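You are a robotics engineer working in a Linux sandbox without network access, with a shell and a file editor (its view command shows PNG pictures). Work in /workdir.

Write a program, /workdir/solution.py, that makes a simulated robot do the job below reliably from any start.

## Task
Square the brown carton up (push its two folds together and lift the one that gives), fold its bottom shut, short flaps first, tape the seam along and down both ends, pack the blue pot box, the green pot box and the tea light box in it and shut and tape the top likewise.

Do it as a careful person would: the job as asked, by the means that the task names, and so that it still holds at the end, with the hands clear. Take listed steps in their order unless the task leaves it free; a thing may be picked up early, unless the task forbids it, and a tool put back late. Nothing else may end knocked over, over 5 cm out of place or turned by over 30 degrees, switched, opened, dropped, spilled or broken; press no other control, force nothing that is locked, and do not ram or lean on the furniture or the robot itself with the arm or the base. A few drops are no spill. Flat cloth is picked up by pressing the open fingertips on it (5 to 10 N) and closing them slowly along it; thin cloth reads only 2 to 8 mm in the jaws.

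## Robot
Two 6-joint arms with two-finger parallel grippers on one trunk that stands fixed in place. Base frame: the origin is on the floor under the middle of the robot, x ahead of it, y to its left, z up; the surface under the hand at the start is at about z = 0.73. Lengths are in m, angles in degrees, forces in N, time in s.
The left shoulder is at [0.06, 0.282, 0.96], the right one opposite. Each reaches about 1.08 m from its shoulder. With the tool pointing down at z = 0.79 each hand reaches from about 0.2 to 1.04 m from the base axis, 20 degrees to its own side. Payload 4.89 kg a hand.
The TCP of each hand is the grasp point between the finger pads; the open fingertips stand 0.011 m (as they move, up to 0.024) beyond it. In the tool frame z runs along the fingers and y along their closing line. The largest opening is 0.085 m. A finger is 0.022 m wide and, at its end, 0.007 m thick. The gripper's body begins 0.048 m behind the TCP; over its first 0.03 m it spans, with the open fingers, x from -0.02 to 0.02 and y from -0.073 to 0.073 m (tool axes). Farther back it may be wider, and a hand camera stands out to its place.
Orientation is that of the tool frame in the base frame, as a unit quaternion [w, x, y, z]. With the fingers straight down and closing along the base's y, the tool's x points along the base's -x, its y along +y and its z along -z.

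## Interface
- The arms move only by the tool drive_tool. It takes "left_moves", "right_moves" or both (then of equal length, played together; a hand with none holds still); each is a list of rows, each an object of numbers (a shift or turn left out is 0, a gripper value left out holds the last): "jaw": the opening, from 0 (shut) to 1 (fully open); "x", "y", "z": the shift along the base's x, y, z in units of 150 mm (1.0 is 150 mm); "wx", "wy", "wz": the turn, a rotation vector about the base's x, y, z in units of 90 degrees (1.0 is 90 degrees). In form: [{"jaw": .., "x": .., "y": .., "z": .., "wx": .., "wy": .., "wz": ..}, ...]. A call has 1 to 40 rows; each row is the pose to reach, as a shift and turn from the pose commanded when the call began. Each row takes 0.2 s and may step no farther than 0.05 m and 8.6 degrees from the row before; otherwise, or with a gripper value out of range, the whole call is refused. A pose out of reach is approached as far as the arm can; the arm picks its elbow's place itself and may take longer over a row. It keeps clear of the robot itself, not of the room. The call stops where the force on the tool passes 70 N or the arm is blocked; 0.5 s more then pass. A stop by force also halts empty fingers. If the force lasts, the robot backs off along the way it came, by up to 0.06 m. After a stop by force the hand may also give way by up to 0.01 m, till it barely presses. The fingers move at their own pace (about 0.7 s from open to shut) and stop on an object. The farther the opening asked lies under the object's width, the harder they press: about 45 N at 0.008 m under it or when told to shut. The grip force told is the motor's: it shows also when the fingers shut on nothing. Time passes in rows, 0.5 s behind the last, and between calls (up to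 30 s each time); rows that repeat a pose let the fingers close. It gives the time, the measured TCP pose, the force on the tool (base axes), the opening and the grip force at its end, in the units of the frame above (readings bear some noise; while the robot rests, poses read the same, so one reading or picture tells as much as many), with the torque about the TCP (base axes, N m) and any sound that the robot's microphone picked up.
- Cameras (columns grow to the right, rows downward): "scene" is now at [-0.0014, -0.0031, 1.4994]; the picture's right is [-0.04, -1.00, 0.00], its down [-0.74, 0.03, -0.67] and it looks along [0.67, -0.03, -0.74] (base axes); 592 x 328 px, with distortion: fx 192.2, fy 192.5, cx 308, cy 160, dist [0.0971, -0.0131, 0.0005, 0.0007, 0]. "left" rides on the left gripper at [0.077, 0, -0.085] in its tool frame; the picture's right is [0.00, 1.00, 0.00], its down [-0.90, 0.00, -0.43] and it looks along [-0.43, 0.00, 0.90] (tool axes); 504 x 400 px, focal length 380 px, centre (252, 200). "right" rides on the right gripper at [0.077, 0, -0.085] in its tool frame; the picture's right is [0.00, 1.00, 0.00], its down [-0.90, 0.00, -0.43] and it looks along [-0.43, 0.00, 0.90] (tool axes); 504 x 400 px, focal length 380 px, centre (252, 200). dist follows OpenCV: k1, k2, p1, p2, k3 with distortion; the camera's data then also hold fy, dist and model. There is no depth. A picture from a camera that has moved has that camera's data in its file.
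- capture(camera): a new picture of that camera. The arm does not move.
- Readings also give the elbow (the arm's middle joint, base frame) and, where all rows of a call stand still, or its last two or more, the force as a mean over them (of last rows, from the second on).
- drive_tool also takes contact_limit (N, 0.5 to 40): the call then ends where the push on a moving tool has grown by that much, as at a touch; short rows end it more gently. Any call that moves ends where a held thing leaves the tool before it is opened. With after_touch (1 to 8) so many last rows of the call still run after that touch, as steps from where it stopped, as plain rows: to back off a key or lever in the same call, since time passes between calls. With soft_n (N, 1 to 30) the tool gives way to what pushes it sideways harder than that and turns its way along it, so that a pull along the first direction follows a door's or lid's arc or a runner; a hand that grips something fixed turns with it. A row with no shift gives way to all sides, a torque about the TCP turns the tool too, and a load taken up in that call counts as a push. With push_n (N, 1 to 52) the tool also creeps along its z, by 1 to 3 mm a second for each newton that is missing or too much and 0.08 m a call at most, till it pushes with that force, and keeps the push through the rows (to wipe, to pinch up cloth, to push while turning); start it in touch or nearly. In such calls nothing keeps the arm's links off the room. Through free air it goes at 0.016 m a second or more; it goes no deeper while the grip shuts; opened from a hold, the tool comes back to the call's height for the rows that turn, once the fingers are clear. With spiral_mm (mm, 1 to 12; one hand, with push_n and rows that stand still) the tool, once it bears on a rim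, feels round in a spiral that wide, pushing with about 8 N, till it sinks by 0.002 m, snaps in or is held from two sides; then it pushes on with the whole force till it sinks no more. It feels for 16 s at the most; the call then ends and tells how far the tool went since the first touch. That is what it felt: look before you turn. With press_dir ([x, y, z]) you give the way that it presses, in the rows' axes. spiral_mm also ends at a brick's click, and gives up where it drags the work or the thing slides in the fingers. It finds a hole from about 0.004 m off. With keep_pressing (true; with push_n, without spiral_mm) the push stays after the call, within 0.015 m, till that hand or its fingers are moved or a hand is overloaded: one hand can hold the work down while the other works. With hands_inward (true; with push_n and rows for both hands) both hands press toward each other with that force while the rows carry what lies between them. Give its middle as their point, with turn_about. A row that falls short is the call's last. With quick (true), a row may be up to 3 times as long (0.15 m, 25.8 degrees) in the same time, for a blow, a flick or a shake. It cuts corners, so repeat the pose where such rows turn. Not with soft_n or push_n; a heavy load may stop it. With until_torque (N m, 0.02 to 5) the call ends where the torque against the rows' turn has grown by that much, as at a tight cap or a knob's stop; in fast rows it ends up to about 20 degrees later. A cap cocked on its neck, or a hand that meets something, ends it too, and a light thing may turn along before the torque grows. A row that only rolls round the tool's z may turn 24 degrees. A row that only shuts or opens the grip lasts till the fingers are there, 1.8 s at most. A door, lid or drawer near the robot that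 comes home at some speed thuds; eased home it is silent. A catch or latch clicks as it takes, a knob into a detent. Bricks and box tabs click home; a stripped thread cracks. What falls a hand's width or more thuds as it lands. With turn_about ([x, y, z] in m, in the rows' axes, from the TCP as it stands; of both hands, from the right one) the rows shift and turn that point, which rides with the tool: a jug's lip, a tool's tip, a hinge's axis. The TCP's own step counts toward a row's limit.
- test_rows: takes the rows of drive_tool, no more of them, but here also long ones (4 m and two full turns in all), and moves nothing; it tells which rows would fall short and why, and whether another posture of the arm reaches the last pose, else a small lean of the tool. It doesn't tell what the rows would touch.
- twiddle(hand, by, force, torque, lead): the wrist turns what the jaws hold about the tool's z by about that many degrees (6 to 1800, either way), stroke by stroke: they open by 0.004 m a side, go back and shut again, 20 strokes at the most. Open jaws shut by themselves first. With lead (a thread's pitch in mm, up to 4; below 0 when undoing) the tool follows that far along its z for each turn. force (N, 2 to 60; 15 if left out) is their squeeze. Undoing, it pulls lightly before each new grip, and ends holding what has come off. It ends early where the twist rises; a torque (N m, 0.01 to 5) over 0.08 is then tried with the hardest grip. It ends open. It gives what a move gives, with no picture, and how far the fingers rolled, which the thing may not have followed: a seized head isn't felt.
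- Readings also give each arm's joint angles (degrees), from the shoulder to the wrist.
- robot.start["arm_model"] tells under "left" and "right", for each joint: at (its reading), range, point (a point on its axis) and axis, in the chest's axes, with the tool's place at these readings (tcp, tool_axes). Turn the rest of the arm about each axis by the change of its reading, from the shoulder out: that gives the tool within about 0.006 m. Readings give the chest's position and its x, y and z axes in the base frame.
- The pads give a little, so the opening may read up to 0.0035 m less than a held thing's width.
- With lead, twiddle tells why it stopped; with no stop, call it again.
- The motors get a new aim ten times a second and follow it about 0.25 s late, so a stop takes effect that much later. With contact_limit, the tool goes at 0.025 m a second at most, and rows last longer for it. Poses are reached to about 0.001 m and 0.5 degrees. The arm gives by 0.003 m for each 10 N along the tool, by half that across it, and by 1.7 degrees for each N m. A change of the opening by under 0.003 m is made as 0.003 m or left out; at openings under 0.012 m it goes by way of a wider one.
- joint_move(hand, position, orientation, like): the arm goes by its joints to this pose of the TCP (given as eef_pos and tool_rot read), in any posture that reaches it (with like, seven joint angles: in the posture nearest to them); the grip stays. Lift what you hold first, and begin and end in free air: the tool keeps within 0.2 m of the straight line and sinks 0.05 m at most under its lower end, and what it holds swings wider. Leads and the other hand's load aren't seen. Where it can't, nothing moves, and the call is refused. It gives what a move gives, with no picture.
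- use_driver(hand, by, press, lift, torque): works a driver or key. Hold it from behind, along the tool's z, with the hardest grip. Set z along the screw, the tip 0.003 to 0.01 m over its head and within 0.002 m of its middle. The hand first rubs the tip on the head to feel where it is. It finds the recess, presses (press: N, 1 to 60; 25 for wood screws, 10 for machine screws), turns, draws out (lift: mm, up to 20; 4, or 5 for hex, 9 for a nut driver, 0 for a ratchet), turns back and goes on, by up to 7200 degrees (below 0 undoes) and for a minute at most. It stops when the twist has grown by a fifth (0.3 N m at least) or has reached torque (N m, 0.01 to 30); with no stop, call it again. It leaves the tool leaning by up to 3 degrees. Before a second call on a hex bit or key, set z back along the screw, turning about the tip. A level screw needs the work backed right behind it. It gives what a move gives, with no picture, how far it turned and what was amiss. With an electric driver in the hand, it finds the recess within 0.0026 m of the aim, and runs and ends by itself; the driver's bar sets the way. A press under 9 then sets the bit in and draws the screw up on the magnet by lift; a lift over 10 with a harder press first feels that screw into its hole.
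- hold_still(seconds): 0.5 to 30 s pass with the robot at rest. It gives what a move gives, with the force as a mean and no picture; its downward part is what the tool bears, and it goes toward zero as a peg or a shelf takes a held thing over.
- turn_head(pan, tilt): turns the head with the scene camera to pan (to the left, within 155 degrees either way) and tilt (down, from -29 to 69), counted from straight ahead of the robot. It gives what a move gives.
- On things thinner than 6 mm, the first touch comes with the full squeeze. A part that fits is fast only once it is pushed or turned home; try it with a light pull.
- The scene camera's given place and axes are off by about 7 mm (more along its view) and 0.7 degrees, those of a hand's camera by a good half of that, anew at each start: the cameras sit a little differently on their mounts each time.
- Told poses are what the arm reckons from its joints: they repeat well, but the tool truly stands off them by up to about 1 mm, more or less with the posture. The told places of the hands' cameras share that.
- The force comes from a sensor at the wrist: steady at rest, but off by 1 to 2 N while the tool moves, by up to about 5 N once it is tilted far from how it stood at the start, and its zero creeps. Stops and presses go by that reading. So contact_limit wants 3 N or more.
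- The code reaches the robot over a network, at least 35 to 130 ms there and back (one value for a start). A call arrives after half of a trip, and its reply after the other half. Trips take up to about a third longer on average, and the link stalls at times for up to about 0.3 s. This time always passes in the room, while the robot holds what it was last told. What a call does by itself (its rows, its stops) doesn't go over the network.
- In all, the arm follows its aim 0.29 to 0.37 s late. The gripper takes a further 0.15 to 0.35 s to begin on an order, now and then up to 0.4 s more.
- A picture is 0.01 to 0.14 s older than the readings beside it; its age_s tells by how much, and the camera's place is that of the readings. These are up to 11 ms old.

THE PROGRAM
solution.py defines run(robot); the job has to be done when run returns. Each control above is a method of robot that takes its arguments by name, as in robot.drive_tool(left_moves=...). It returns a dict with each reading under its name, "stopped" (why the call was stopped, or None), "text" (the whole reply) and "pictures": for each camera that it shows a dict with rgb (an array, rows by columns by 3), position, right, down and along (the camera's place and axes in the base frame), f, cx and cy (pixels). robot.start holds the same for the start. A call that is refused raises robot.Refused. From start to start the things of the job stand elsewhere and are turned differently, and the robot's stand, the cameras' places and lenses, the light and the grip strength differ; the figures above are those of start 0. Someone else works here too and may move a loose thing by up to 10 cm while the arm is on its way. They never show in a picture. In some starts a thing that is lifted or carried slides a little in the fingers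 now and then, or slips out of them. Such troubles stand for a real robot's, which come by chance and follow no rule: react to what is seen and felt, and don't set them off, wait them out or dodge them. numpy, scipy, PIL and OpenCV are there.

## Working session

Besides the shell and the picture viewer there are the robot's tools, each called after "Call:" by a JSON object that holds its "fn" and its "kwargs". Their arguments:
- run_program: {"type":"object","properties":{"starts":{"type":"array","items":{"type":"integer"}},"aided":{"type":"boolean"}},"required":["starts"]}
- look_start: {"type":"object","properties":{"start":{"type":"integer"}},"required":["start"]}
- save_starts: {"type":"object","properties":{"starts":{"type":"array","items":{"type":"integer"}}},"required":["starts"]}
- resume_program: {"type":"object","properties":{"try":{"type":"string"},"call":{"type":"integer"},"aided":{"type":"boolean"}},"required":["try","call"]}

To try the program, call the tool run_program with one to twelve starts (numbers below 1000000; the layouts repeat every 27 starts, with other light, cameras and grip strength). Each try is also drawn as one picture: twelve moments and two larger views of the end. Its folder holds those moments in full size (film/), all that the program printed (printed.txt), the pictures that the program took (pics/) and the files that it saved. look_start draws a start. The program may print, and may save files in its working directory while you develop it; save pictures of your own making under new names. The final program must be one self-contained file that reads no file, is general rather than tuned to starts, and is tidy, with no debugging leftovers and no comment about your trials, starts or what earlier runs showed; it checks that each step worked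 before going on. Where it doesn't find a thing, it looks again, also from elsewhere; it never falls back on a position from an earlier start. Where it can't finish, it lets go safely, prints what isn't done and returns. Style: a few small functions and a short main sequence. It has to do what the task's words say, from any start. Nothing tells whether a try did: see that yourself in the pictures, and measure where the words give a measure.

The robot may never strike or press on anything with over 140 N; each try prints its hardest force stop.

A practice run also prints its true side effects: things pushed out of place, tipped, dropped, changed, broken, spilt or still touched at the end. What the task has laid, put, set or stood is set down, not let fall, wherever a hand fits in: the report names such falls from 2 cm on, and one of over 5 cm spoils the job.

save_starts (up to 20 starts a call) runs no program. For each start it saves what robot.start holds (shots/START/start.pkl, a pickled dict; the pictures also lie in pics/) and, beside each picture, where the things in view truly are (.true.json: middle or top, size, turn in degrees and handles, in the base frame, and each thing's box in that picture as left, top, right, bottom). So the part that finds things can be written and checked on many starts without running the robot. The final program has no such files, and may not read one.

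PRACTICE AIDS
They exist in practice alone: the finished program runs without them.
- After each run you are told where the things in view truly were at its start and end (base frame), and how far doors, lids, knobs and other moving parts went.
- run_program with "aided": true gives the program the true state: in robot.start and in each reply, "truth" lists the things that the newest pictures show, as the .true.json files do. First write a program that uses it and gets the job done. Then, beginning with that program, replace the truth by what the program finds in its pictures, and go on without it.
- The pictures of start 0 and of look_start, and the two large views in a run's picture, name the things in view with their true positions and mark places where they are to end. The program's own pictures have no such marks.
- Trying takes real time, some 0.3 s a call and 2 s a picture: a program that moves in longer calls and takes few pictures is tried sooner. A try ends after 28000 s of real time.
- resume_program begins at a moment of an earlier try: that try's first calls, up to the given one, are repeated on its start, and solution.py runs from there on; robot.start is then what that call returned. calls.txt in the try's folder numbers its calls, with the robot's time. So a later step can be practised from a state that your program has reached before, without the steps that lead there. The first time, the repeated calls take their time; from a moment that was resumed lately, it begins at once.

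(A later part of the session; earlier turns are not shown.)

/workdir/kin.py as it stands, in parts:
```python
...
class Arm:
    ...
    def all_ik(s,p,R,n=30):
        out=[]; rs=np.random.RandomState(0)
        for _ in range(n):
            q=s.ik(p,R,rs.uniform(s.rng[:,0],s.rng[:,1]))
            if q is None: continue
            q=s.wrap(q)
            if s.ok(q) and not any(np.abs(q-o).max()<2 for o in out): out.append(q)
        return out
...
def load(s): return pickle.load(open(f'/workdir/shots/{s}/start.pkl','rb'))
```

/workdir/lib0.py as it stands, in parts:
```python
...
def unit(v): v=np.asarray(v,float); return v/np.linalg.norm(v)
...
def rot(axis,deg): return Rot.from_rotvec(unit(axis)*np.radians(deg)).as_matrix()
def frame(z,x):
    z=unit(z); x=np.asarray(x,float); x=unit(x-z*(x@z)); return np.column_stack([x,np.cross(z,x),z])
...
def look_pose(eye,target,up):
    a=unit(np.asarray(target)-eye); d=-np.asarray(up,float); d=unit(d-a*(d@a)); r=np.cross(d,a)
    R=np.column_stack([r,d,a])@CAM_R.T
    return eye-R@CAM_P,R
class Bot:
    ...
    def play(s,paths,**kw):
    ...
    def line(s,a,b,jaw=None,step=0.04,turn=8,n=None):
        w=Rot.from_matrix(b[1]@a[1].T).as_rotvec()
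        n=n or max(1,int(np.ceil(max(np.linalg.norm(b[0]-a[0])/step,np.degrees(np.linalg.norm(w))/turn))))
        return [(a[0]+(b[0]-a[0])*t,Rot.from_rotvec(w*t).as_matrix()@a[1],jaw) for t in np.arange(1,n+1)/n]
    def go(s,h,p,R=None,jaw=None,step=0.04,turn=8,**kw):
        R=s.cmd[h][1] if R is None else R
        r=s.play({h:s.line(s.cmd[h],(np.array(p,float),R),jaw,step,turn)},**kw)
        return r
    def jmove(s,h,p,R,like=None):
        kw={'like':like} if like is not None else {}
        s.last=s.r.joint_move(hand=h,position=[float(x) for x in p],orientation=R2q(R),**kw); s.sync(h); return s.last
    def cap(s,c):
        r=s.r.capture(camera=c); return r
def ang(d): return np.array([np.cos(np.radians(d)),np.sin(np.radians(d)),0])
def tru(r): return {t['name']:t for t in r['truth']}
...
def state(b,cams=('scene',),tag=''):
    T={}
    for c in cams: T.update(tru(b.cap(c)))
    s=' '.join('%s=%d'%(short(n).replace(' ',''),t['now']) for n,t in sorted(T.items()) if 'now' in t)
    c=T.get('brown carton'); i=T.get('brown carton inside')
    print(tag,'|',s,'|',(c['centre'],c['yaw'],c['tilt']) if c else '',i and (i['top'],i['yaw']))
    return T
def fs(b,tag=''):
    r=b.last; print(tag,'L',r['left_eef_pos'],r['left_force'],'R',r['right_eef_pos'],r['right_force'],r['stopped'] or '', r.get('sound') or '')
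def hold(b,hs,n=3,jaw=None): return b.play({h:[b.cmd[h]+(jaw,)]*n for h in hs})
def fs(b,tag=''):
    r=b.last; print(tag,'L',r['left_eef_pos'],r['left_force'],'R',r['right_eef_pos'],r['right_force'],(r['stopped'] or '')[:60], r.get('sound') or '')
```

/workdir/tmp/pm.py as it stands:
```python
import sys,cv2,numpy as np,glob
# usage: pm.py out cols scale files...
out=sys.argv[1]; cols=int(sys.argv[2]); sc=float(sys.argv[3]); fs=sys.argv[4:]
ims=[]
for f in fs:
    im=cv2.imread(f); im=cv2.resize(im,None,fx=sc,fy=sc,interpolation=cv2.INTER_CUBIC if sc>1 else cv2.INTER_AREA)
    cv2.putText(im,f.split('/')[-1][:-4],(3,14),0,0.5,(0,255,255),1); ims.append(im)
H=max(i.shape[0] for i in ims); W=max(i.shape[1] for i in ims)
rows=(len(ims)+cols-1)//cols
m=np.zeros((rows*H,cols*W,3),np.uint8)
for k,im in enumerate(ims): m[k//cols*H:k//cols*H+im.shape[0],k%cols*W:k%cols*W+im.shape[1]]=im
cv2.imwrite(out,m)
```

Call:
{"fn": "run_program", "kwargs": {"starts": [4], "aided": true}}

```text
start 4: the program ran to its end; ended at 36 s after 40 calls; force stops 0; side effects: pk board is still touched; carton is still touched; carton back is still touched; picture: runs/006_start4/film.png
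truly, at the start (base frame, m): brown carton middle [0.624, 0.172, 0.744], turned -131.0 degrees; blue pot box middle [0.505, -0.244, 0.763], turned -149.0 degrees; brown carton inside top [0.59, 0.202, 0.815], turned -131.0 degrees; green pot box middle [0.302, 0.008, 0.763], turned 87.0 degrees; tea light box middle [0.371, -0.048, 0.76], turned 59.0 degrees; brown carton right top flap middle [0.575, -0.01, 0.746], turned to -0.0 degrees (shut 90.0, open 0.0); brown carton back top flap middle [0.597, 0.01, 0.753], turned to 0.0 degrees (shut 90.0, open 0.0); brown carton left bottom flap middle [0.581, 0.249, 0.75], turned to 0.0 degrees (shut 90.0, open 0.0); brown carton right wall middle [0.512, 0.044, 0.746], turned to 2.0 degrees (shut 90.0, open 0.0); brown carton front bottom flap middle [0.559, 0.229, 0.744], turned to 0.0 degrees (shut 90.0, open 0.0); brown carton back wall middle [0.532, 0.067, 0.753], turned to 178.0 degrees (shut 90.0, open 0.0); brown carton left wall middle [0.644, 0.195, 0.75], turned to 2.0 degrees (shut 90.0, open 0.0); red tape gun middle [0.843, 0.333, 0.771], turned -50.0 degrees; carton leaflet middle [0.842, -0.158, 0.863], turned -138.0 degrees; brown carton left top flap middle [0.706, 0.141, 0.75], turned to 0.0 degrees (shut 90.0, open 0.0); brown carton back bottom flap middle [0.467, 0.123, 0.753], turned to 0.0 degrees (shut 90.0, open 0.0)
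truly, at the end (base frame, m): brown carton middle [0.61, 0.155, 0.811], turned -131.0 degrees; blue pot box middle [0.505, -0.244, 0.763], turned -149.0 degrees; brown carton inside top [0.545, 0.148, 0.864], turned -131.0 degrees; green pot box middle [0.302, 0.008, 0.763], turned 87.0 degrees; tea light box middle [0.371, -0.048, 0.76], turned 59.0 degrees; brown carton left wall middle [0.612, 0.157, 0.884], turned to 43.8 degrees (shut 90.0, open 0.0); brown carton right wall middle [0.514, 0.045, 0.746], turned to 43.8 degrees (shut 90.0, open 0.0); brown carton back wall middle [0.517, 0.048, 0.818], turned to 136.2 degrees (shut 90.0, open 0.0); brown carton left bottom flap middle [0.55, 0.212, 0.884], turned to 0.0 degrees (shut 90.0, open 0.0); brown carton left top flap middle [0.674, 0.103, 0.884], turned to 0.0 degrees (shut 90.0, open 0.0); brown carton right bottom flap middle [0.452, 0.1, 0.746], turned to 0.0 degrees (shut 90.0, open 0.0); brown carton right top flap middle [0.577, -0.009, 0.746], turned to 0.0 degrees (shut 90.0, open 0.0); brown carton back bottom flap middle [0.451, 0.104, 0.818], turned to 0.0 degrees (shut 90.0, open 0.0); brown carton back top flap middle [0.582, -0.009, 0.818], turned to 0.0 degrees (shut 90.0, open 0.0); brown carton front bottom flap middle [0.545, 0.212, 0.811], turned to 0.0 degrees (shut 90.0, open 0.0); brown carton front top flap middle [0.675, 0.099, 0.811], turned to 0.0 degrees (shut 90.0, open 0.0)
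truly, parts that move: brown carton right top flap turns from 90 (shut) to 0 (open) degrees: -0 at the start, -0 to -0 on the way, 0 at the end; brown carton back top flap turns from 90 (shut) to 0 (open) degrees: 0 at the start, 0 to 0 on the way, 0 at the end; brown carton left bottom flap turns from 90 (shut) to 0 (open) degrees: 0 at the start, 0 to 0 on the way, 0 at the end; brown carton right wall turns from 90 (shut) to 0 (open) degrees: 2 at the start, 2 to 43.8 on the way, 43.8 at the end; brown carton front bottom flap turns from 90 (shut) to 0 (open) degrees: 0 at the start, 0 to 0 on the way, 0 at the end; brown carton back wall turns from 90 (shut) to 0 (open) degrees: 178 at the start, 136.2 to 178 on the way, 136.2 at the end; brown carton left wall turns from 90 (shut) to 0 (open) degrees: 2 at the start, 2 to 43.8 on the way, 43.8 at the end; brown carton left top flap turns from 90 (shut) to 0 (open) degrees: 0 at the start, 0 to 0 on the way, 0 at the end
.4] R [0.4609, -0.0166, 0.764] [-24.8, -28.7, 8.7]  
 | backB=0 backT=0 backW=176 frontB=0 frontT=0 leftB=0 leftT=0 leftW=3 rightT=0 rightW=3 | ([0.624, 0.173, 0.747], -131.0, 2) ([0.589, 0.2, 0.819], -131.0)
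arc 4 L [0.6965, 0.256, 0.776] [22.6, 27.7, 0.2] R [0.4608, -0.0166, 0.764] [-25.1, -28.9, 8.9]  
 | backB=0 backT=0 backW=175 frontB=0 frontT=0 leftB=0 leftT=0 leftW=4 rightT=0 rightW=4 | ([0.624, 0.173, 0.749], -131.0, 3) ([0.588, 0.199, 0.82], -131.0)
arc 6 L [0.6962, 0.2559, 0.7832] [24.0, 27.6, 1.4] R [0.4609, -0.0166, 0.764] [-25.2, -29.0, 9.3]  
 | backB=0 backT=0 backW=173 frontB=0 frontT=0 leftB=0 leftT=0 leftW=6 rightT=0 rightW=6 | ([0.624, 0.173, 0.752], -131.0, 5) ([0.586, 0.197, 0.824], -131.0)
arc 9 L [0.695, 0.2548, 0.7945] [23.2, 26.9, 2.4] R [0.4608, -0.0167, 0.764] [-25.2, -29.1, 8.8]  
 | backB=0 backT=0 backW=170 frontB=0 frontT=0 leftB=0 leftT=0 leftW=9 rightT=0 rightW=9 | ([0.623, 0.173, 0.758], -131.0, 8) ([0.583, 0.194, 0.829], -131.0)
arc 12 L [0.6942, 0.2534, 0.8056] [23.4, 27.1, 4.4] R [0.4608, -0.0167, 0.764] [-25.2, -28.9, 8.6]  
 | backB=0 backT=0 backW=167 frontB=0 frontT=0 leftB=0 leftT=0 leftW=12 rightB=0 rightT=0 rightW=12 | ([0.623, 0.172, 0.764], -131.0, 11) ([0.58, 0.19, 0.834], -131.0)
arc 16 L [0.6922, 0.2505, 0.8209] [23.2, 28.9, 7.6] R [0.4608, -0.0167, 0.764] [-25.2, -29.2, 8.6]  
 | backB=0 backT=0 backW=162 frontB=0 frontT=0 leftB=0 leftT=0 leftW=17 rightB=0 rightT=0 rightW=17 | ([0.622, 0.171, 0.771], -131.0, 16) ([0.576, 0.185, 0.84], -131.0)
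arc 20 L [0.6893, 0.2472, 0.835] [24.4, 27.7, 10.8] R [0.4607, -0.0167, 0.764] [-25.5, -29.1, 8.7]  
 | backB=0 backT=0 backW=158 frontB=0 frontT=0 leftB=0 leftT=0 leftW=21 rightB=0 rightT=0 rightW=21 | ([0.621, 0.169, 0.778], -131.0, 20) ([0.571, 0.18, 0.846], -131.0)
arc 30 L [0.6791, 0.235, 0.8693] [20.0, 24.8, 17.0] R [0.4608, -0.0166, 0.764] [-24.4, -28.3, 8.1]  
 | backB=0 backT=0 backW=147 frontB=0 frontT=0 leftB=0 leftT=0 leftW=32 rightB=0 rightT=0 rightW=32 | ([0.617, 0.163, 0.796], -131.0, 31) ([0.559, 0.164, 0.857], -131.0)
arc 40 L [0.6651, 0.2184, 0.8998] [16.5, 21.6, 21.5] R [0.4607, -0.0166, 0.7639] [-24.3, -28.1, 7.8]  
 | backB=0 backT=0 backW=136 frontB=0 frontT=0 leftB=0 leftT=0 leftW=43 rightB=0 rightT=0 rightW=43 | ([0.61, 0.155, 0.811], -131.0, 42) ([0.545, 0.148, 0.864], -131.0)
 | backB=0 backT=0 backW=136 frontB=0 frontT=0 leftB=0 leftT=0 leftW=43 rightB=0 rightT=0 rightW=43 | ([0.61, 0.155, 0.811], -131.0, 42) ([0.545, 0.148, 0.864], -131.0)
```

```bash
cd /workdir; cut -c1-200 runs/006_start4/printed.txt | head -24; cat runs/006_start4/calls.txt | tr '\n' ';'
```

```text
in 0 L [0.6994, 0.2591, 0.7656] [-0.1, -0.1, -0.3] R [0.4575, -0.0197, 0.7654] [-0.2, -0.2, 1.0]  
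in 1 L [0.6986, 0.2572, 0.7655] [-0.2, 0.2, -0.2] R [0.4583, -0.0189, 0.7653] [0.2, -0.4, 0.5]  
in 2 L [0.6976, 0.2561, 0.7654] [-0.1, 0.3, -0.2] R [0.4591, -0.0179, 0.7653] [0.4, -0.4, 0.5]  
in 3 L [0.6973, 0.256, 0.7662] [2.9, 3.2, -0.4] R [0.4596, -0.0174, 0.765] [-3.2, -3.5, 0.6]  
in 4 L [0.6973, 0.2564, 0.7665] [5.4, 6.1, -0.6] R [0.4602, -0.0168, 0.7647] [-6.1, -6.5, 1.2]  
in 5 L [0.6973, 0.2563, 0.7667] [7.2, 8.3, -0.8] R [0.4606, -0.0169, 0.7646] [-8.3, -8.1, 1.4]  
in 6 L [0.6971, 0.2562, 0.7669] [9.3, 10.5, -0.4] R [0.4604, -0.0168, 0.7645] [-9.3, -10.6, 1.6]  
in 7 L [0.697, 0.2563, 0.768] [11.9, 14.2, 0.0] R [0.4606, -0.0169, 0.764] [-13.2, -14.3, 2.3]  
 | backB=0 backT=0 backW=178 frontB=0 frontT=0 leftB=0 leftT=0 leftW=2 rightT=0 rightW=2 | ([0.624, 0.173, 0.745], -131.0, 1) ([0.59, 0.201, 0.817], -131.0)
in 8 L [0.6968, 0.2564, 0.7681] [14.8, 16.5, -0.2] R [0.4606, -0.0168, 0.7639] [-14.1, -17.5, 4.4]  
 | backB=0 backT=0 backW=178 frontB=0 frontT=0 leftB=0 leftT=0 leftW=2 rightT=0 rightW=2 | ([0.624, 0.173, 0.745], -131.0, 1) ([0.59, 0.202, 0.817], -131.0)
in 9 L [0.6966, 0.2565, 0.7682] [17.2, 19.7, -0.9] R [0.4607, -0.0168, 0.764] [-16.6, -21.2, 5.7]  
 | backB=0 backT=0 backW=178 frontB=0 frontT=0 leftB=0 leftT=0 leftW=2 rightT=0 rightW=2 | ([0.624, 0.173, 0.745], -131.0, 1) ([0.589, 0.202, 0.817], -131.0)
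in 10 L [0.6966, 0.2564, 0.7685] [20.7, 24.4, -0.4] R [0.4608, -0.0167, 0.764] [-22.1, -25.3, 7.6]  
 | backB=0 backT=0 backW=177 frontB=0 frontT=0 leftB=0 leftT=0 leftW=2 rightT=0 rightW=2 | ([0.624, 0.173, 0.745], -131.0, 1) ([0.59, 0.202, 0.817], -131.0)
in 11 L [0.6963, 0.2565, 0.7683] [22.4, 25.8, -0.7] R [0.4609, -0.0166, 0.764] [-24.8, -28.5, 8.9]  
 | backB=0 backT=0 backW=178 frontB=0 frontT=0 leftB=0 leftT=0 leftW=2 rightT=0 rightW=2 | ([0.624, 0.173, 0.745], -131.0, 1) ([0.589, 0.202, 0.817], -131.0)
arc 3 L [0.6963, 0.2562, 0.7725] [23.1, 27.3, -0.4] R [0.4609, -0.0166, 0.764] [-24.8, -28.7, 8.7]  
 | backB=0 backT=0 backW=176 frontB=0 frontT=0 leftB=0 leftT=0 leftW=3 rightT=0 rightW=3 | ([0.624, 0.173, 0.747], -131.0, 2) ([0.589, 0.2, 0.819], -131.0)
arc 4 L [0.6965, 0.256, 0.776] [22.6, 27.7, 0.2] R [0.4608, -0.0166, 0.764] [-25.1, -28.9, 8.9]  
 | backB=0 backT=0 backW=175 frontB=0 frontT=0 leftB=0 leftT=0 leftW=4 rightT=0 rightW=4 | ([0.624, 0.173, 0.749], -131.0, 3) ([0.588, 0.199, 0.82], -131.0)
arc 6 L [0.6962, 0.2559, 0.7832] [24.0, 27.6, 1.4] R [0.4609, -0.0166, 0.764] [-25.2, -29.0, 9.3]  
 | backB=0 backT=0 backW=173 frontB=0 frontT=0 leftB=0 leftT=0 leftW=6 rightT=0 rightW=6 | ([0.624, 0.173, 0.752], -131.0, 5) ([0.586, 0.197, 0.824], -131.0)
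arc 9 L [0.695, 0.2548, 0.7945] [23.2, 26.9, 2.4] R [0.4608, -0.0167, 0.764] [-25.2, -29.1, 8.8]  
1 4.7 s drive_tool;2 6.2 s drive_tool;3 7.5 s drive_tool;4 8.8 s drive_tool;5 10.1 s drive_tool;6 11.4 s drive_tool;7 12.7 s drive_tool;8 13.9 s drive_tool;9 15.2 s drive_tool;10 16.5 s drive_tool;11 16.6 s capture;12 17.9 s drive_tool;13 17.9 s capture;14 19.2 s drive_tool;15 19.3 s capture;16 20.6 s drive_tool;17 20.6 s capture;18 21.9 s drive_tool;19 22.0 s capture;20 22.9 s drive_tool;21 22.9 s capture;22 23.8 s drive_tool;23 23.9 s capture;24 24.9 s drive_tool;25 25.0 s capture;26 26.3 s drive_tool;27 26.3 s capture;28 27.6 s drive_tool;29 27.7 s capture;30 29.0 s drive_tool;31 29.0 s capture;32 30.3 s drive_tool;33 30.4 s capture;34 33.4 s drive_tool;35 33.4 s capture;36 35.5 s drive_tool;37 35.6 s capture;38 35.6 s capture;39 35.7 s capture;40 35.7 s capture;
```

```bash
cd /workdir; cat > solution.py <<'E'
import sys; sys.path.insert(0,'/workdir')
from lib0 import *
np.set_printoptions(precision=4,suppress=True)
def run(robot):
    b=Bot(robot)
    u=ang(-131); v=np.cross(Z,u); ZB=0.742
    Rf=np.array([0.467,-0.009,ZB]); H=Rf-u*0.14+Z*0.0035
    RL=frame(-Z,-u); RR=frame(-Z,u)
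    b.go('left',b.cmd['left'][0]-u*0.007+Z*0.002); fs(b,'a')
    b.go('right',b.cmd['right'][0]+u*0.007+Z*0.002); fs(b,'b'); state(b)
    def arc(th): 
        t=np.radians(th); return H+0.2*(-u*np.cos(t)+Z*np.sin(t))-u*0.0145+Z*0.012
    for th in (45,50,60):
        b.go('left',arc(th),step=0.01); hold(b,['left']); fs(b,'arc %d'%th); state(b)
    b.go('right',b.cmd['right'][0]+u*0.03+Z*0.06); fs(b,'b'); state(b)
    b.go('right',b.cmd['right'][0]+u*0.15+Z*0.1)
    for ths in ((70,80,90),(80,90,100,110),(100,110,120,130)):
        for th in ths:
            b.go('left',arc(th),step=0.01); hold(b,['left']); fs(b,'arc %d'%th); state(b)
        for th in (ths[-1]-20,ths[-1]-40):
            b.go('left',arc(th)-u*0.01,step=0.01); hold(b,['left']); fs(b,'back %d'%th); state(b)
        robot.hold_still(seconds=10); state(b)
E
```

```text
(no output)
```

Call:
{"fn": "resume_program", "kwargs": {"try": "runs/006_start4", "call": 34, "aided": true}}

```text
start 4: the program ran to its end; ended at 137 s after 72 calls; force stops 0; side effects: none; picture: runs/007_start4/film.png
truly, at the start (base frame, m): brown carton middle [0.624, 0.172, 0.744], turned -131.0 degrees; blue pot box middle [0.505, -0.244, 0.763], turned -149.0 degrees; brown carton inside top [0.59, 0.202, 0.815], turned -131.0 degrees; green pot box middle [0.302, 0.008, 0.763], turned 87.0 degrees; tea light box middle [0.371, -0.048, 0.76], turned 59.0 degrees; brown carton right top flap middle [0.575, -0.01, 0.746], turned to -0.0 degrees (shut 90.0, open 0.0); brown carton back top flap middle [0.597, 0.01, 0.753], turned to 0.0 degrees (shut 90.0, open 0.0); brown carton left bottom flap middle [0.581, 0.249, 0.75], turned to 0.0 degrees (shut 90.0, open 0.0); brown carton right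 wall middle [0.512, 0.044, 0.746], turned to 2.0 degrees (shut 90.0, open 0.0); brown carton front bottom flap middle [0.559, 0.229, 0.744], turned to 0.0 degrees (shut 90.0, open 0.0); brown carton back wall middle [0.532, 0.067, 0.753], turned to 178.0 degrees (shut 90.0, open 0.0); brown carton left wall middle [0.644, 0.195, 0.75], turned to 2.0 degrees (shut 90.0, open 0.0); red tape gun middle [0.843, 0.333, 0.771], turned -50.0 degrees; carton leaflet middle [0.842, -0.158, 0.863], turned -138.0 degrees; brown carton left top flap middle [0.706, 0.141, 0.75], turned to 0.0 degrees (shut 90.0, open 0.0); brown carton back bottom flap middle [0.467, 0.123, 0.753], turned to 0.0 degrees (shut 90.0, open 0.0)
truly, at the end (base frame, m): brown carton middle [0.585, 0.129, 0.744], turned -129.0 degrees; blue pot box middle [0.505, -0.244, 0.763], turned -149.0 degrees; brown carton inside top [0.551, 0.157, 0.815], turned -129.0 degrees; green pot box middle [0.302, 0.008, 0.763], turned 87.0 degrees; tea light box middle [0.37, -0.049, 0.76], turned 59.0 degrees; brown carton back wall middle [0.508, 0.034, 0.814], turned to 151.5 degrees (shut 90.0, open 0.0); brown carton left wall middle [0.61, 0.16, 0.781], turned to 28.5 degrees (shut 90.0, open 0.0); brown carton back bottom flap middle [0.441, 0.088, 0.814], turned to 0.0 degrees (shut 90.0, open 0.0); brown carton back top flap middle [0.575, -0.021, 0.814], turned to 0.0 degrees (shut 90.0, open 0.0); brown carton left bottom flap middle [0.546, 0.212, 0.781], turned to 0.2 degrees (shut 90.0, open 0.0); brown carton left top flap middle [0.674, 0.107, 0.781], turned to 0.1 degrees (shut 90.0, open 0.0); brown carton right wall middle [0.483, 0.003, 0.777], turned to 28.5 degrees (shut 90.0, open 0.0);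 packing board middle [0.631, 0.116, 0.736], turned -135.0 degrees; brown carton front bottom flap middle [0.518, 0.184, 0.744], turned to 0.0 degrees (shut 90.0, open 0.0); brown carton front top flap middle [0.652, 0.074, 0.744], turned to -0.0 degrees (shut 90.0, open 0.0); brown carton right top flap middle [0.547, -0.049, 0.778], turned to 0.8 degrees (shut 90.0, open 0.0)
truly, parts that move: brown carton right top flap turns from 90 (shut) to 0 (open) degrees: -0 at the start, -0 to 0.8 on the way, 0.8 at the end; brown carton back top flap turns from 90 (shut) to 0 (open) degrees: 0 at the start, 0 to 0 on the way, 0 at the end; brown carton left bottom flap turns from 90 (shut) to 0 (open) degrees: 0 at the start, 0 to 0.2 on the way, 0.2 at the end; brown carton right wall turns from 90 (shut) to 0 (open) degrees: 2 at the start, 2 to 76.7 on the way, 28.5 at the end; brown carton front bottom flap turns from 90 (shut) to 0 (open) degrees: 0 at the start, 0 to 0 on the way, 0 at the end; brown carton back wall turns from 90 (shut) to 0 (open) degrees: 178 at the start, 103.3 to 178 on the way, 151.5 at the end; brown carton left wall turns from 90 (shut) to 0 (open) degrees: 2 at the start, 2 to 76.7 on the way, 28.5 at the end; brown carton left top flap turns from 90 (shut) to 0 (open) degrees: 0 at the start, 0 to 0.1 on the way, 0.1 at the end
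tW=28 | ([0.585, 0.129, 0.744], -129.0, 0) ([0.551, 0.157, 0.815], -129.0)
back 90 L [0.5669, 0.1068, 0.9477] [-0.5, -0.1, 0.0] R [0.346, -0.1488, 0.9265] [-0.1, 0.5, 0.2]  
 | backB=0 backT=0 backW=151 frontB=0 frontT=0 leftB=0 leftT=0 leftW=28 rightB=0 rightW=28 | ([0.585, 0.129, 0.744], -129.0, 0) ([0.551, 0.157, 0.815], -129.0)
back 70 L [0.6119, 0.1585, 0.9355] [-0.4, -0.1, 0.1] R [0.346, -0.1488, 0.9265] [-0.1, 0.2, 0.4]  
 | backB=0 backT=0 backW=151 frontB=0 frontT=0 leftB=0 leftT=0 leftW=28 rightB=0 rightW=28 | ([0.585, 0.129, 0.744], -129.0, 0) ([0.551, 0.157, 0.815], -129.0)
 | backB=0 backT=0 backW=151 frontB=0 frontT=0 leftB=0 leftT=0 leftW=28 rightB=0 rightW=28 | ([0.585, 0.129, 0.744], -129.0, 0) ([0.551, 0.157, 0.815], -129.0)
arc 100 L [0.5378, 0.0731, 0.9448] [-0.2, 0.9, -0.5] R [0.346, -0.1488, 0.9265] [-0.2, 0.3, 0.3]  
 | backB=0 backT=0 backW=151 frontB=0 frontT=0 leftB=0 leftT=0 leftW=28 rightB=0 rightT=0 rightW=28 | ([0.585, 0.129, 0.744], -129.0, 0) ([0.551, 0.157, 0.815], -129.0)
arc 110 L [0.5159, 0.0479, 0.9357] [0.1, 0.6, -0.2] R [0.346, -0.1488, 0.9265] [-0.2, 0.5, 0.2]  
 | backB=0 backT=0 backW=151 frontB=0 frontT=0 leftB=0 leftT=0 leftW=28 rightB=0 rightT=0 rightW=28 | ([0.585, 0.129, 0.744], -129.0, 0) ([0.551, 0.157, 0.815], -129.0)
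arc 120 L [0.4949, 0.0238, 0.921] [-0.4, 0.6, 0.0] R [0.346, -0.1488, 0.9265] [-0.1, 0.3, 0.1]  
 | backB=0 backT=0 backW=151 frontB=0 frontT=0 leftB=0 leftT=0 leftW=28 rightB=0 rightT=0 rightW=28 | ([0.585, 0.129, 0.744], -129.0, 0) ([0.551, 0.157, 0.815], -129.0)
arc 130 L [0.4766, 0.0021, 0.9005] [0.2, 0.7, -0.1] R [0.346, -0.1488, 0.9265] [-0.3, 0.4, 0.3]  
 | backB=0 backT=0 backW=151 frontB=0 frontT=0 leftB=0 leftW=28 rightB=0 rightT=0 rightW=28 | ([0.585, 0.129, 0.744], -129.0, 0) ([0.551, 0.157, 0.815], -129.0)
back 110 L [0.5224, 0.0552, 0.9358] [-0.1, 0.1, -0.4] R [0.346, -0.1488, 0.9265] [-0.3, 0.4, 0.2]  
 | backB=0 backT=0 backW=151 frontB=0 frontT=0 leftB=0 leftT=0 leftW=28 rightB=0 rightT=0 rightW=28 | ([0.585, 0.129, 0.744], -129.0, 0) ([0.551, 0.157, 0.815], -129.0)
back 90 L [0.567, 0.1067, 0.9474] [-0.2, 0.2, -0.4] R [0.346, -0.1488, 0.9265] [-0.2, 0.4, 0.2]  
 | backB=0 backT=0 backW=151 frontB=0 frontT=0 leftB=0 leftT=0 leftW=28 rightT=0 rightW=28 | ([0.585, 0.129, 0.744], -129.0, 0) ([0.551, 0.157, 0.815], -129.0)
 | backB=0 backT=0 backW=151 frontB=0 frontT=0 leftB=0 leftT=0 leftW=28 rightT=0 rightW=28 | ([0.585, 0.129, 0.744], -129.0, 0) ([0.551, 0.157, 0.815], -129.0)
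```

```bash
cd /workdir; cat > tmp/log.sh <<'E'
#!/bin/bash
d=$(ls -d /workdir/runs/* | tail -n 1); echo $d
sed -E 's/[a-z]+[BT]=-?0 //g' $d/printed.txt | cut -c1-${1:-220}
E
chmod +x tmp/log.sh; tmp/log.sh
```

```text
/workdir/runs/007_start4
a L [0.6811, 0.2377, 0.8685] [14.9, 17.2, 11.5] R [0.4622, -0.0153, 0.764] [-20.4, -23.7, 6.5]  
b L [0.6802, 0.2371, 0.8662] [10.9, 14.4, 8.9] R [0.46, -0.0167, 0.7651] [-11.0, -12.2, -0.7]  
 | backW=148 leftW=31 rightW=31 | ([0.617, 0.164, 0.794], -131.0, 30) ([0.56, 0.166, 0.856], -131.0)
arc 45 L [0.6615, 0.2143, 0.9025] [18.4, 24.9, 26.5] R [0.4584, -0.0184, 0.7646] [-15.6, -17.8, -0.4]  
 | backW=135 leftW=45 rightW=45 | ([0.608, 0.152, 0.812], -131.0, 43) ([0.542, 0.145, 0.865], -131.0)
arc 50 L [0.6526, 0.2038, 0.916] [16.9, 22.9, 29.0] R [0.4581, -0.0187, 0.7645] [-16.3, -18.5, -0.5]  
 | backW=129 leftW=50 rightW=50 | ([0.603, 0.147, 0.819], -131.0, 49) ([0.534, 0.136, 0.867], -131.0)
arc 60 L [0.6324, 0.1807, 0.9378] [13.0, 18.8, 34.3] R [0.4578, -0.019, 0.7646] [-16.6, -18.7, -0.3]  
 | backW=118 leftW=61 rightW=61 | ([0.593, 0.135, 0.831], -131.0, 60) None
b L [0.6261, 0.1746, 0.9207] [1.1, 1.3, 0.3] R [0.4442, -0.0357, 0.827] [-1.2, -1.0, -0.4] stopped in row 2 (left hand): the held thing left the tool;  
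 | backW=103 leftW=76 rightW=76 | ([0.578, 0.119, 0.821], -131.0, 51) None
arc 70 L [0.6053, 0.1508, 0.935] [0.1, 0.2, -0.2] R [0.346, -0.1487, 0.9265] [-0.1, 0.3, 0.4]  
 | backW=151 leftW=28 rightW=28 | ([0.585, 0.129, 0.744], -129.0, 0) ([0.551, 0.157, 0.815], -129.0)
arc 80 L [0.5835, 0.1256, 0.9443] [-0.2, 0.4, 0.0] R [0.346, -0.1488, 0.9265] [0.0, 0.2, 0.2]  
 | backW=151 leftW=28 rightW=28 | ([0.585, 0.129, 0.744], -129.0, 0) ([0.551, 0.157, 0.815], -129.0)
arc 90 L [0.5605, 0.0993, 0.9476] [0.3, 0.4, -0.3] R [0.346, -0.1488, 0.9265] [-0.3, 0.2, 0.4]  
 | backW=151 leftW=28 rightW=28 | ([0.585, 0.129, 0.744], -129.0, 0) ([0.551, 0.157, 0.815], -129.0)
back 70 L [0.6119, 0.1585, 0.9351] [-0.6, 0.0, -0.3] R [0.346, -0.1487, 0.9265] [-0.1, 0.2, 0.4]  
 | backW=151 leftW=28 rightW=28 | ([0.585, 0.129, 0.744], -129.0, 0) ([0.551, 0.157, 0.815], -129.0)
back 50 L [0.6512, 0.204, 0.9005] [-0.4, 0.2, -0.4] R [0.346, -0.1488, 0.9265] [-0.1, 0.2, 0.4]  
 | backW=151 leftW=28 rightW=28 | ([0.585, 0.129, 0.744], -129.0, 0) ([0.551, 0.157, 0.815], -129.0)
 | backW=151 leftW=28 rightW=28 | ([0.585, 0.129, 0.744], -129.0, 0) ([0.551, 0.157, 0.815], -129.0)
arc 80 L [0.5835, 0.1256, 0.9438] [0.4, 0.4, -0.3] R [0.346, -0.1488, 0.9265] [-0.2, 0.1, 0.3]  
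 | backW=151 leftW=28 rightW=28 | ([0.585, 0.129, 0.744], -129.0, 0) ([0.551, 0.157, 0.815], -129.0)
arc 90 L [0.5609, 0.0997, 0.9479] [-0.1, 0.6, -0.3] R [0.346, -0.1488, 0.9265] [-0.2, 0.3, 0.2]  
 | backW=151 leftW=28 rightW=28 | ([0.585, 0.129, 0.744], -129.0, 0) ([0.551, 0.157, 0.815], -129.0)
arc 100 L [0.5381, 0.073, 0.9444] [0.2, 0.6, 0.0] R [0.346, -0.1488, 0.9265] [-0.3, 0.1, 0.2]  
 | backW=151 leftW=28 rightW=28 | ([0.585, 0.129, 0.744], -129.0, 0) ([0.551, 0.157, 0.815], -129.0)
arc 110 L [0.5158, 0.0475, 0.9357] [0.2, 0.6, 0.0] R [0.346, -0.1488, 0.9265] [0.0, 0.3, 0.3]  
 | backW=151 leftW=28 rightW=28 | ([0.585, 0.129, 0.744], -129.0, 0) ([0.551, 0.157, 0.815], -129.0)
back 90 L [0.5669, 0.1068, 0.9477] [-0.5, -0.1, 0.0] R [0.346, -0.1488, 0.9265] [-0.1, 0.5, 0.2]  
 | backW=151 leftW=28 rightW=28 | ([0.585, 0.129, 0.744], -129.0, 0) ([0.551, 0.157, 0.815], -129.0)
back 70 L [0.6119, 0.1585, 0.9355] [-0.4, -0.1, 0.1] R [0.346, -0.1488, 0.9265] [-0.1, 0.2, 0.4]  
 | backW=151 leftW=28 rightW=28 | ([0.585, 0.129, 0.744], -129.0, 0) ([0.551, 0.157, 0.815], -129.0)
 | backW=151 leftW=28 rightW=28 | ([0.585, 0.129, 0.744], -129.0, 0) ([0.551, 0.157, 0.815], -129.0)
arc 100 L [0.5378, 0.0731, 0.9448] [-0.2, 0.9, -0.5] R [0.346, -0.1488, 0.9265] [-0.2, 0.3, 0.3]  
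 | backW=151 leftW=28 rightW=28 | ([0.585, 0.129, 0.744], -129.0, 0) ([0.551, 0.157, 0.815], -129.0)
arc 110 L [0.5159, 0.0479, 0.9357] [0.1, 0.6, -0.2] R [0.346, -0.1488, 0.9265] [-0.2, 0.5, 0.2]  
 | backW=151 leftW=28 rightW=28 | ([0.585, 0.129, 0.744], -129.0, 0) ([0.551, 0.157, 0.815], -129.0)
arc 120 L [0.4949, 0.0238, 0.921] [-0.4, 0.6, 0.0] R [0.346, -0.1488, 0.9265] [-0.1, 0.3, 0.1]  
 | backW=151 leftW=28 rightW=28 | ([0.585, 0.129, 0.744], -129.0, 0) ([0.551, 0.157, 0.815], -129.0)
arc 130 L [0.4766, 0.0021, 0.9005] [0.2, 0.7, -0.1] R [0.346, -0.1488, 0.9265] [-0.3, 0.4, 0.3]  
 | backW=151 leftW=28 rightW=28 | ([0.585, 0.129, 0.744], -129.0, 0) ([0.551, 0.157, 0.815], -129.0)
back 110 L [0.5224, 0.0552, 0.9358] [-0.1, 0.1, -0.4] R [0.346, -0.1488, 0.9265] [-0.3, 0.4, 0.2]  
 | backW=151 leftW=28 rightW=28 | ([0.585, 0.129, 0.744], -129.0, 0) ([0.551, 0.157, 0.815], -129.0)
back 90 L [0.567, 0.1067, 0.9474] [-0.2, 0.2, -0.4] R [0.346, -0.1488, 0.9265] [-0.2, 0.4, 0.2]  
 | backW=151 leftW=28 rightW=28 | ([0.585, 0.129, 0.744], -129.0, 0) ([0.551, 0.157, 0.815], -129.0)
 | backW=151 leftW=28 rightW=28 | ([0.585, 0.129, 0.744], -129.0, 0) ([0.551, 0.157, 0.815], -129.0)
```

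```bash
cd /workdir
cat > tmp/t3.py <<'E'
import sys; sys.path.insert(0,'/workdir')
from kin import *
np.set_printoptions(precision=3,suppress=True,linewidth=200)
for s in range(27):
    T={}
    for c in ['scene','left','right']:
        for x in json.load(open(f'shots/{s}/pics/000_{c}.true.json'))['things']: T[x['name']]=x
    if 'packing board' not in T: print(s,'noboard'); continue
    B=T['packing board']; u=ang(B['yaw']); v=np.cross(Z,u); o=np.array(B['centre'])
    f=lambda p:'(%.2f %.2f)'%((np.array(p)-o)@u,(np.array(p)-o)@v)
    I=T['brown carton inside']; uc=ang(I['yaw']); cc=np.array(I['top'])+0.045*np.cross(Z,uc)+0.07*uc
    print(s,'Lb',f([.06,.42,0]),'Rb',f([.06,-.42,0]),'car',f(cc),I['yaw']-B['yaw'],*[n[:4]+f(T[n]['centre'])+'%d'%((T[n]['yaw']-B['yaw']+180)%360-180) for n in ['red tape gun','carton leaflet','blue pot box','green pot box','tea light box'] if n in T])
E
python3 tmp/t3.py
```

```text
0 Lb (0.29 -0.73) Rb (0.88 -0.14) car (-0.04 0.02) -2.0 blue(0.18 0.02)53 gree(0.36 -0.04)-144 tea (0.27 -0.11)84
1 Lb (0.05 -0.36) Rb (0.89 -0.36) car (0.06 -0.03) 4.0 red (-0.30 -0.00)85 cart(0.11 0.34)4 blue(0.29 -0.05)101 gree(0.37 0.00)-28 tea (0.36 -0.15)-175
2 Lb (0.15 -0.73) Rb (0.74 -0.13) car (-0.00 -0.01) 0.0 red (-0.30 -0.00)85 cart(0.11 0.36)4 blue(0.38 -0.13)62 gree(0.39 0.17)-143 tea (0.32 0.02)-170
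3 Lb (0.24 -0.61) Rb (0.83 -0.02) car (-0.03 0.02) 4.0 cart(-0.02 0.34)-13 blue(0.27 0.01)169 gree(0.23 0.10)-111 tea (0.27 -0.13)-58
4 noboard
5 Lb (0.19 -0.63) Rb (0.78 -0.04) car (-0.01 -0.02) -27.0 red (-0.30 -0.00)85 cart(0.06 0.34)-4 blue(0.26 0.18)-33 gree(0.35 0.02)154 tea (0.28 -0.11)-18
6 Lb (0.15 -0.66) Rb (0.74 -0.06) car (-0.00 -0.01) 0.0 blue(0.24 0.02)64 gree(0.39 0.07)-170 tea (0.36 -0.15)166
7 Lb (0.19 -0.63) Rb (0.79 -0.04) car (0.02 -0.00) -20.0 red (-0.30 0.00)85 cart(0.04 0.30)-3 blue(0.38 0.07)-45 gree(0.30 -0.03)-15 tea (0.32 -0.12)156
8 Lb (0.17 -0.63) Rb (0.78 -0.05) car (0.00 -0.01) 0.0 cart(0.06 0.32)-1 blue(0.34 0.14)-139 gree(0.35 -0.08)91 tea (0.24 -0.18)-167
9 Lb (0.23 -0.62) Rb (0.83 -0.03) car (-0.00 -0.01) 0.0 blue(0.24 0.04)169 gree(0.22 0.14)-160 tea (0.25 -0.03)-7
10 Lb (0.29 -0.63) Rb (0.91 -0.05) car (-0.00 -0.01) 0.0 cart(0.08 0.34)-11 blue(0.35 0.18)23 gree(0.26 -0.15)-11 tea (0.34 -0.06)-10
11 Lb (0.29 -0.64) Rb (0.89 -0.05) car (0.04 -0.08) 4.0 blue(0.27 -0.06)133 gree(0.39 0.04)-65 tea (0.31 -0.17)152
12 Lb (0.29 -0.72) Rb (0.88 -0.12) car (-0.00 -0.01) 0.0 cart(0.10 0.35)-14 blue(0.27 0.15)78 gree(0.23 -0.16)-134 tea (0.37 -0.10)-66
13 Lb (0.18 -0.62) Rb (0.78 -0.03) car (0.00 -0.01) 0.0 red (-0.30 -0.00)85 blue(0.32 -0.16)84 gree(0.26 0.15)112 tea (0.36 -0.01)48
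14 Lb (0.17 -0.67) Rb (0.76 -0.07) car (-0.01 -0.03) 24.0 red (-0.30 -0.00)85 blue(0.36 0.02)-121 gree(0.30 -0.18)175 tea (0.30 -0.05)1
15 Lb (0.25 -0.65) Rb (0.83 -0.05) car (0.00 -0.01) 0.0 cart(0.02 0.35)-8 blue(0.32 0.16)171 gree(0.23 0.09)-132 tea (0.36 -0.03)24
16 Lb (0.23 -0.68) Rb (0.83 -0.10) car (-0.00 -0.01) 0.0 cart(0.02 0.34)5 blue(0.35 0.03)-128 gree(0.39 0.14)-153 tea (0.25 -0.11)-147
17 noboard
18 Lb (0.19 -0.61) Rb (0.79 -0.01) car (-0.00 -0.01) 0.0 cart(0.10 0.38)3 blue(0.27 0.00)-84 gree(0.39 0.09)101 tea (0.32 -0.11)109
19 Lb (0.13 -0.68) Rb (0.75 -0.10) car (-0.03 -0.06) 9.0 red (-0.30 -0.00)85 cart(0.14 0.34)0 blue(0.19 0.05)154 gree(0.38 -0.04)96 tea (0.25 -0.12)156
20 Lb (0.15 -0.68) Rb (0.75 -0.09) car (0.00 -0.01) 0.0 red (-0.30 0.00)85 cart(0.02 0.32)8 blue(0.22 0.11)-25 gree(0.37 -0.12)-167 tea (0.25 -0.16)147
21 Lb (0.18 -0.66) Rb (0.74 -0.03) car (0.00 -0.01) 0.0 cart(0.08 0.31)1 blue(0.25 -0.09)166 gree(0.25 -0.01)155 tea (0.38 -0.00)-90
22 Lb (0.31 -0.60) Rb (0.88 0.03) car (0.00 -0.01) 0.0 cart(0.11 0.38)4 blue(0.27 0.13)133 gree(0.39 0.11)-76 tea (0.25 -0.02)20
23 Lb (0.17 -0.65) Rb (0.74 -0.04) car (0.00 -0.01) 0.0 cart(0.07 0.38)-8 blue(0.26 0.08)76 gree(0.22 -0.14)-48 tea (0.37 -0.08)114
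24 Lb (0.17 -0.67) Rb (0.78 -0.08) car (-0.00 -0.01) 0.0 red (-0.30 -0.00)85 cart(0.11 0.33)-13 blue(0.28 0.13)163 gree(0.37 0.10)-97 tea (0.28 -0.16)-165
25 Lb (0.18 -0.67) Rb (0.78 -0.08) car (-0.07 -0.02) 80.0 cart(0.05 0.31)-5 blue(0.21 0.14)98 gree(0.39 0.13)-61 tea (0.31 -0.01)57
26 Lb (0.18 -0.73) Rb (0.78 -0.14) car (-0.00 -0.02) -11.0 cart(0.09 0.32)-6 blue(0.34 0.13)-153 gree(0.22 -0.10)28 tea (0.37 -0.04)54
```

```bash
cd /workdir; cat >> lib0.py <<'E'
def T4(p,R): T=np.eye(4); T[:3,:3]=R; T[:3,3]=p; return T
def pr(T): return T[:3,3].copy(),T[:3,:3].copy()
inv=np.linalg.inv
def follow(b,h,poses,jaw=None,step=0.03,turn=7,**kw):
    a=b.cmd[h]; rows=[]
    for q in poses:
        q=pr(q) if isinstance(q,np.ndarray) else q
        rows+=b.line(a,q,jaw,step,turn); a=q
    return b.play({h:rows},**kw)
def f1(b,h,tag=''):
    r=b.last; print(tag,h,r[h+'_eef_pos'],'F',r[h+'_force'],'M',r[h+'_wrist_torque'],'w',r[h+'_grip_width'],r[h+'_grip_force'],'q',[int(x) for x in r[h+'_joint angles']],(r['stopped'] or '')[:70], r.get('sound') or '', [l for l in r['text'].split('\n') if 'heard' in l or 'sound' in l] or '')
def grip_in_gun(al=40,a=-0.065,c=0.003):
    s,k=np.sin(np.radians(al)),np.cos(np.radians(al))
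    return T4([a,-0.018,c],frame([s,0,-k],[k,0,s]))
ROLLER=np.array([0.139,-0.049,0.0])
def gun_at(centre,n,t,psi):
    # roller centre at centre, surface normal n (into surface), travel t, normal at psi in the gun
    s,k=np.sin(np.radians(psi)),np.cos(np.radians(psi))
    a=k*n+s*t; bb=s*n-k*t; R=np.column_stack([a,bb,np.cross(a,bb)])
    return T4(centre-R@ROLLER,R)
E
cat > tmp/t4.py <<'E'
import sys; sys.path.insert(0,'/workdir')
from kin import *
np.set_printoptions(precision=0,suppress=True,linewidth=200)
st=load(4); L=Arm(st,'left'); R=Arm(st,'right')
G=T4([0.843,0.333,0.771],rot(Z,-49.5)); g=grip_in_gun()
print(L.all_ik(*pr(G@g)))
u=ang(-131); v=np.cross(Z,u); c=np.array([0.578,0.12,0.767])
for psi in (-60,-30,0,30):
  for d in (0.05,-0.1):
    p,Rm=pr(gun_at(c+u*d,-Z,-u,psi)@g); print(psi,d,p*1000,L.all_ik(p,Rm))
E
python3 tmp/t4.py
```

```text
[array([-19.,  59.,  59., -44., -53., -62.]), array([-19.,  46., 101., 164.,  53., 118.])]
-60 0.05 [649. 206. 896.] [array([-15.,  31., 118., 142.,  19., -31.]), array([-15.,  51.,  82., -55., -19., 149.])]
-60 -0.1 [747. 319. 896.] [array([-23.,  38.,  96., 108.,  21., -52.])]
-30 0.05 [592. 141. 959.] [array([ -5.,  17., 128., 174.,  39., -18.]), array([ -5.,  26.,  95., -30., -39., 162.])]
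-30 -0.1 [691. 254. 959.] [array([-16.,  39.,  77., -49., -35., 145.]), array([-16.,  22., 115., 152.,  35., -35.])]
0 0.05 [523.  61. 971.] [array([ 17.,  12., 134., 193.,  72., -16.]), array([ 17.,  13., 104., -16., -72., 164.])]
0 -0.1 [621. 174. 971.] [array([ -1.,  14., 128., 184.,  59., -30.]), array([ -1.,  19.,  96., -23., -59., 150.])]
30 0.05 [458. -13. 928.] [array([  42.,   19.,  105.,   -2., -110.,  157.]), array([ 42.,  26., 130., 210., 110., -23.])]
30 -0.1 [557. 100. 928.] [array([ 20.,  15., 110.,   1., -92., 144.]), array([ 20.,  25., 134., 215.,  92., -36.])]
```

```bash
cd /workdir; cat > solution.py <<'E'
import sys; sys.path.insert(0,'/workdir')
from kin import *
np.set_printoptions(precision=4,suppress=True)
def run(robot):
    b=Bot(robot); AR=Arm(robot.start,'right')
    u=ang(-131); v=np.cross(Z,u); ZB=0.742
    G=T4([0.843,0.333,0.771],rot(Z,-49.5)); g=grip_in_gun(); P=G@g
    back=T4([0,0,-0.08],np.eye(3)); up=T4([0,0,0.12],np.eye(3))
    b.go('right',[0.45,-0.3,1.05])
    follow(b,'left',[P@back],jaw=0.6); f1(b,'left','pre'); b.cap('left')
    follow(b,'left',[P],step=0.015); f1(b,'left','at'); b.cap('left')
    hold(b,['left'],5,0); f1(b,'left','shut'); b.cap('left')
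    follow(b,'left',[up@P],step=0.015); hold(b,['left']); f1(b,'left','up'); print(tru(b.cap('left')).get('red tape gun'))
    R=rot(Z,-70); rc=np.array([0.58,-0.02,0.86]); G2=T4(rc-R@ROLLER,R)
    follow(b,'left',[G2@g]); hold(b,['left']); f1(b,'left','show'); print(tru(b.cap('left')).get('red tape gun'))
    a,bb=R[:,0],R[:,1]
    for eye,upv in ((rc+Z*0.19+a*0.01,-a),(rc+Z*0.13+a*0.13,Z),(rc+Z*0.13+a*0.08+bb*0.11,Z)):
        p,Rm=look_pose(eye,rc+np.cross(np.cross(unit(rc-eye),upv),unit(rc-eye))*-0.03,upv)
        qs=AR.all_ik(p,Rm); print(p,qs)
        try:
            b.jmove('right',p,Rm); print(tru(b.cap('right')).get('red tape gun'))
        except robot.Refused as e: print(e)
    b.jmove('right',[0.45,-0.3,1.05],frame(-Z,[-1,0,0]),like=[0,-13,0,115,102,90,0]); f1(b,'right')
E
```

```text
(no output)
```

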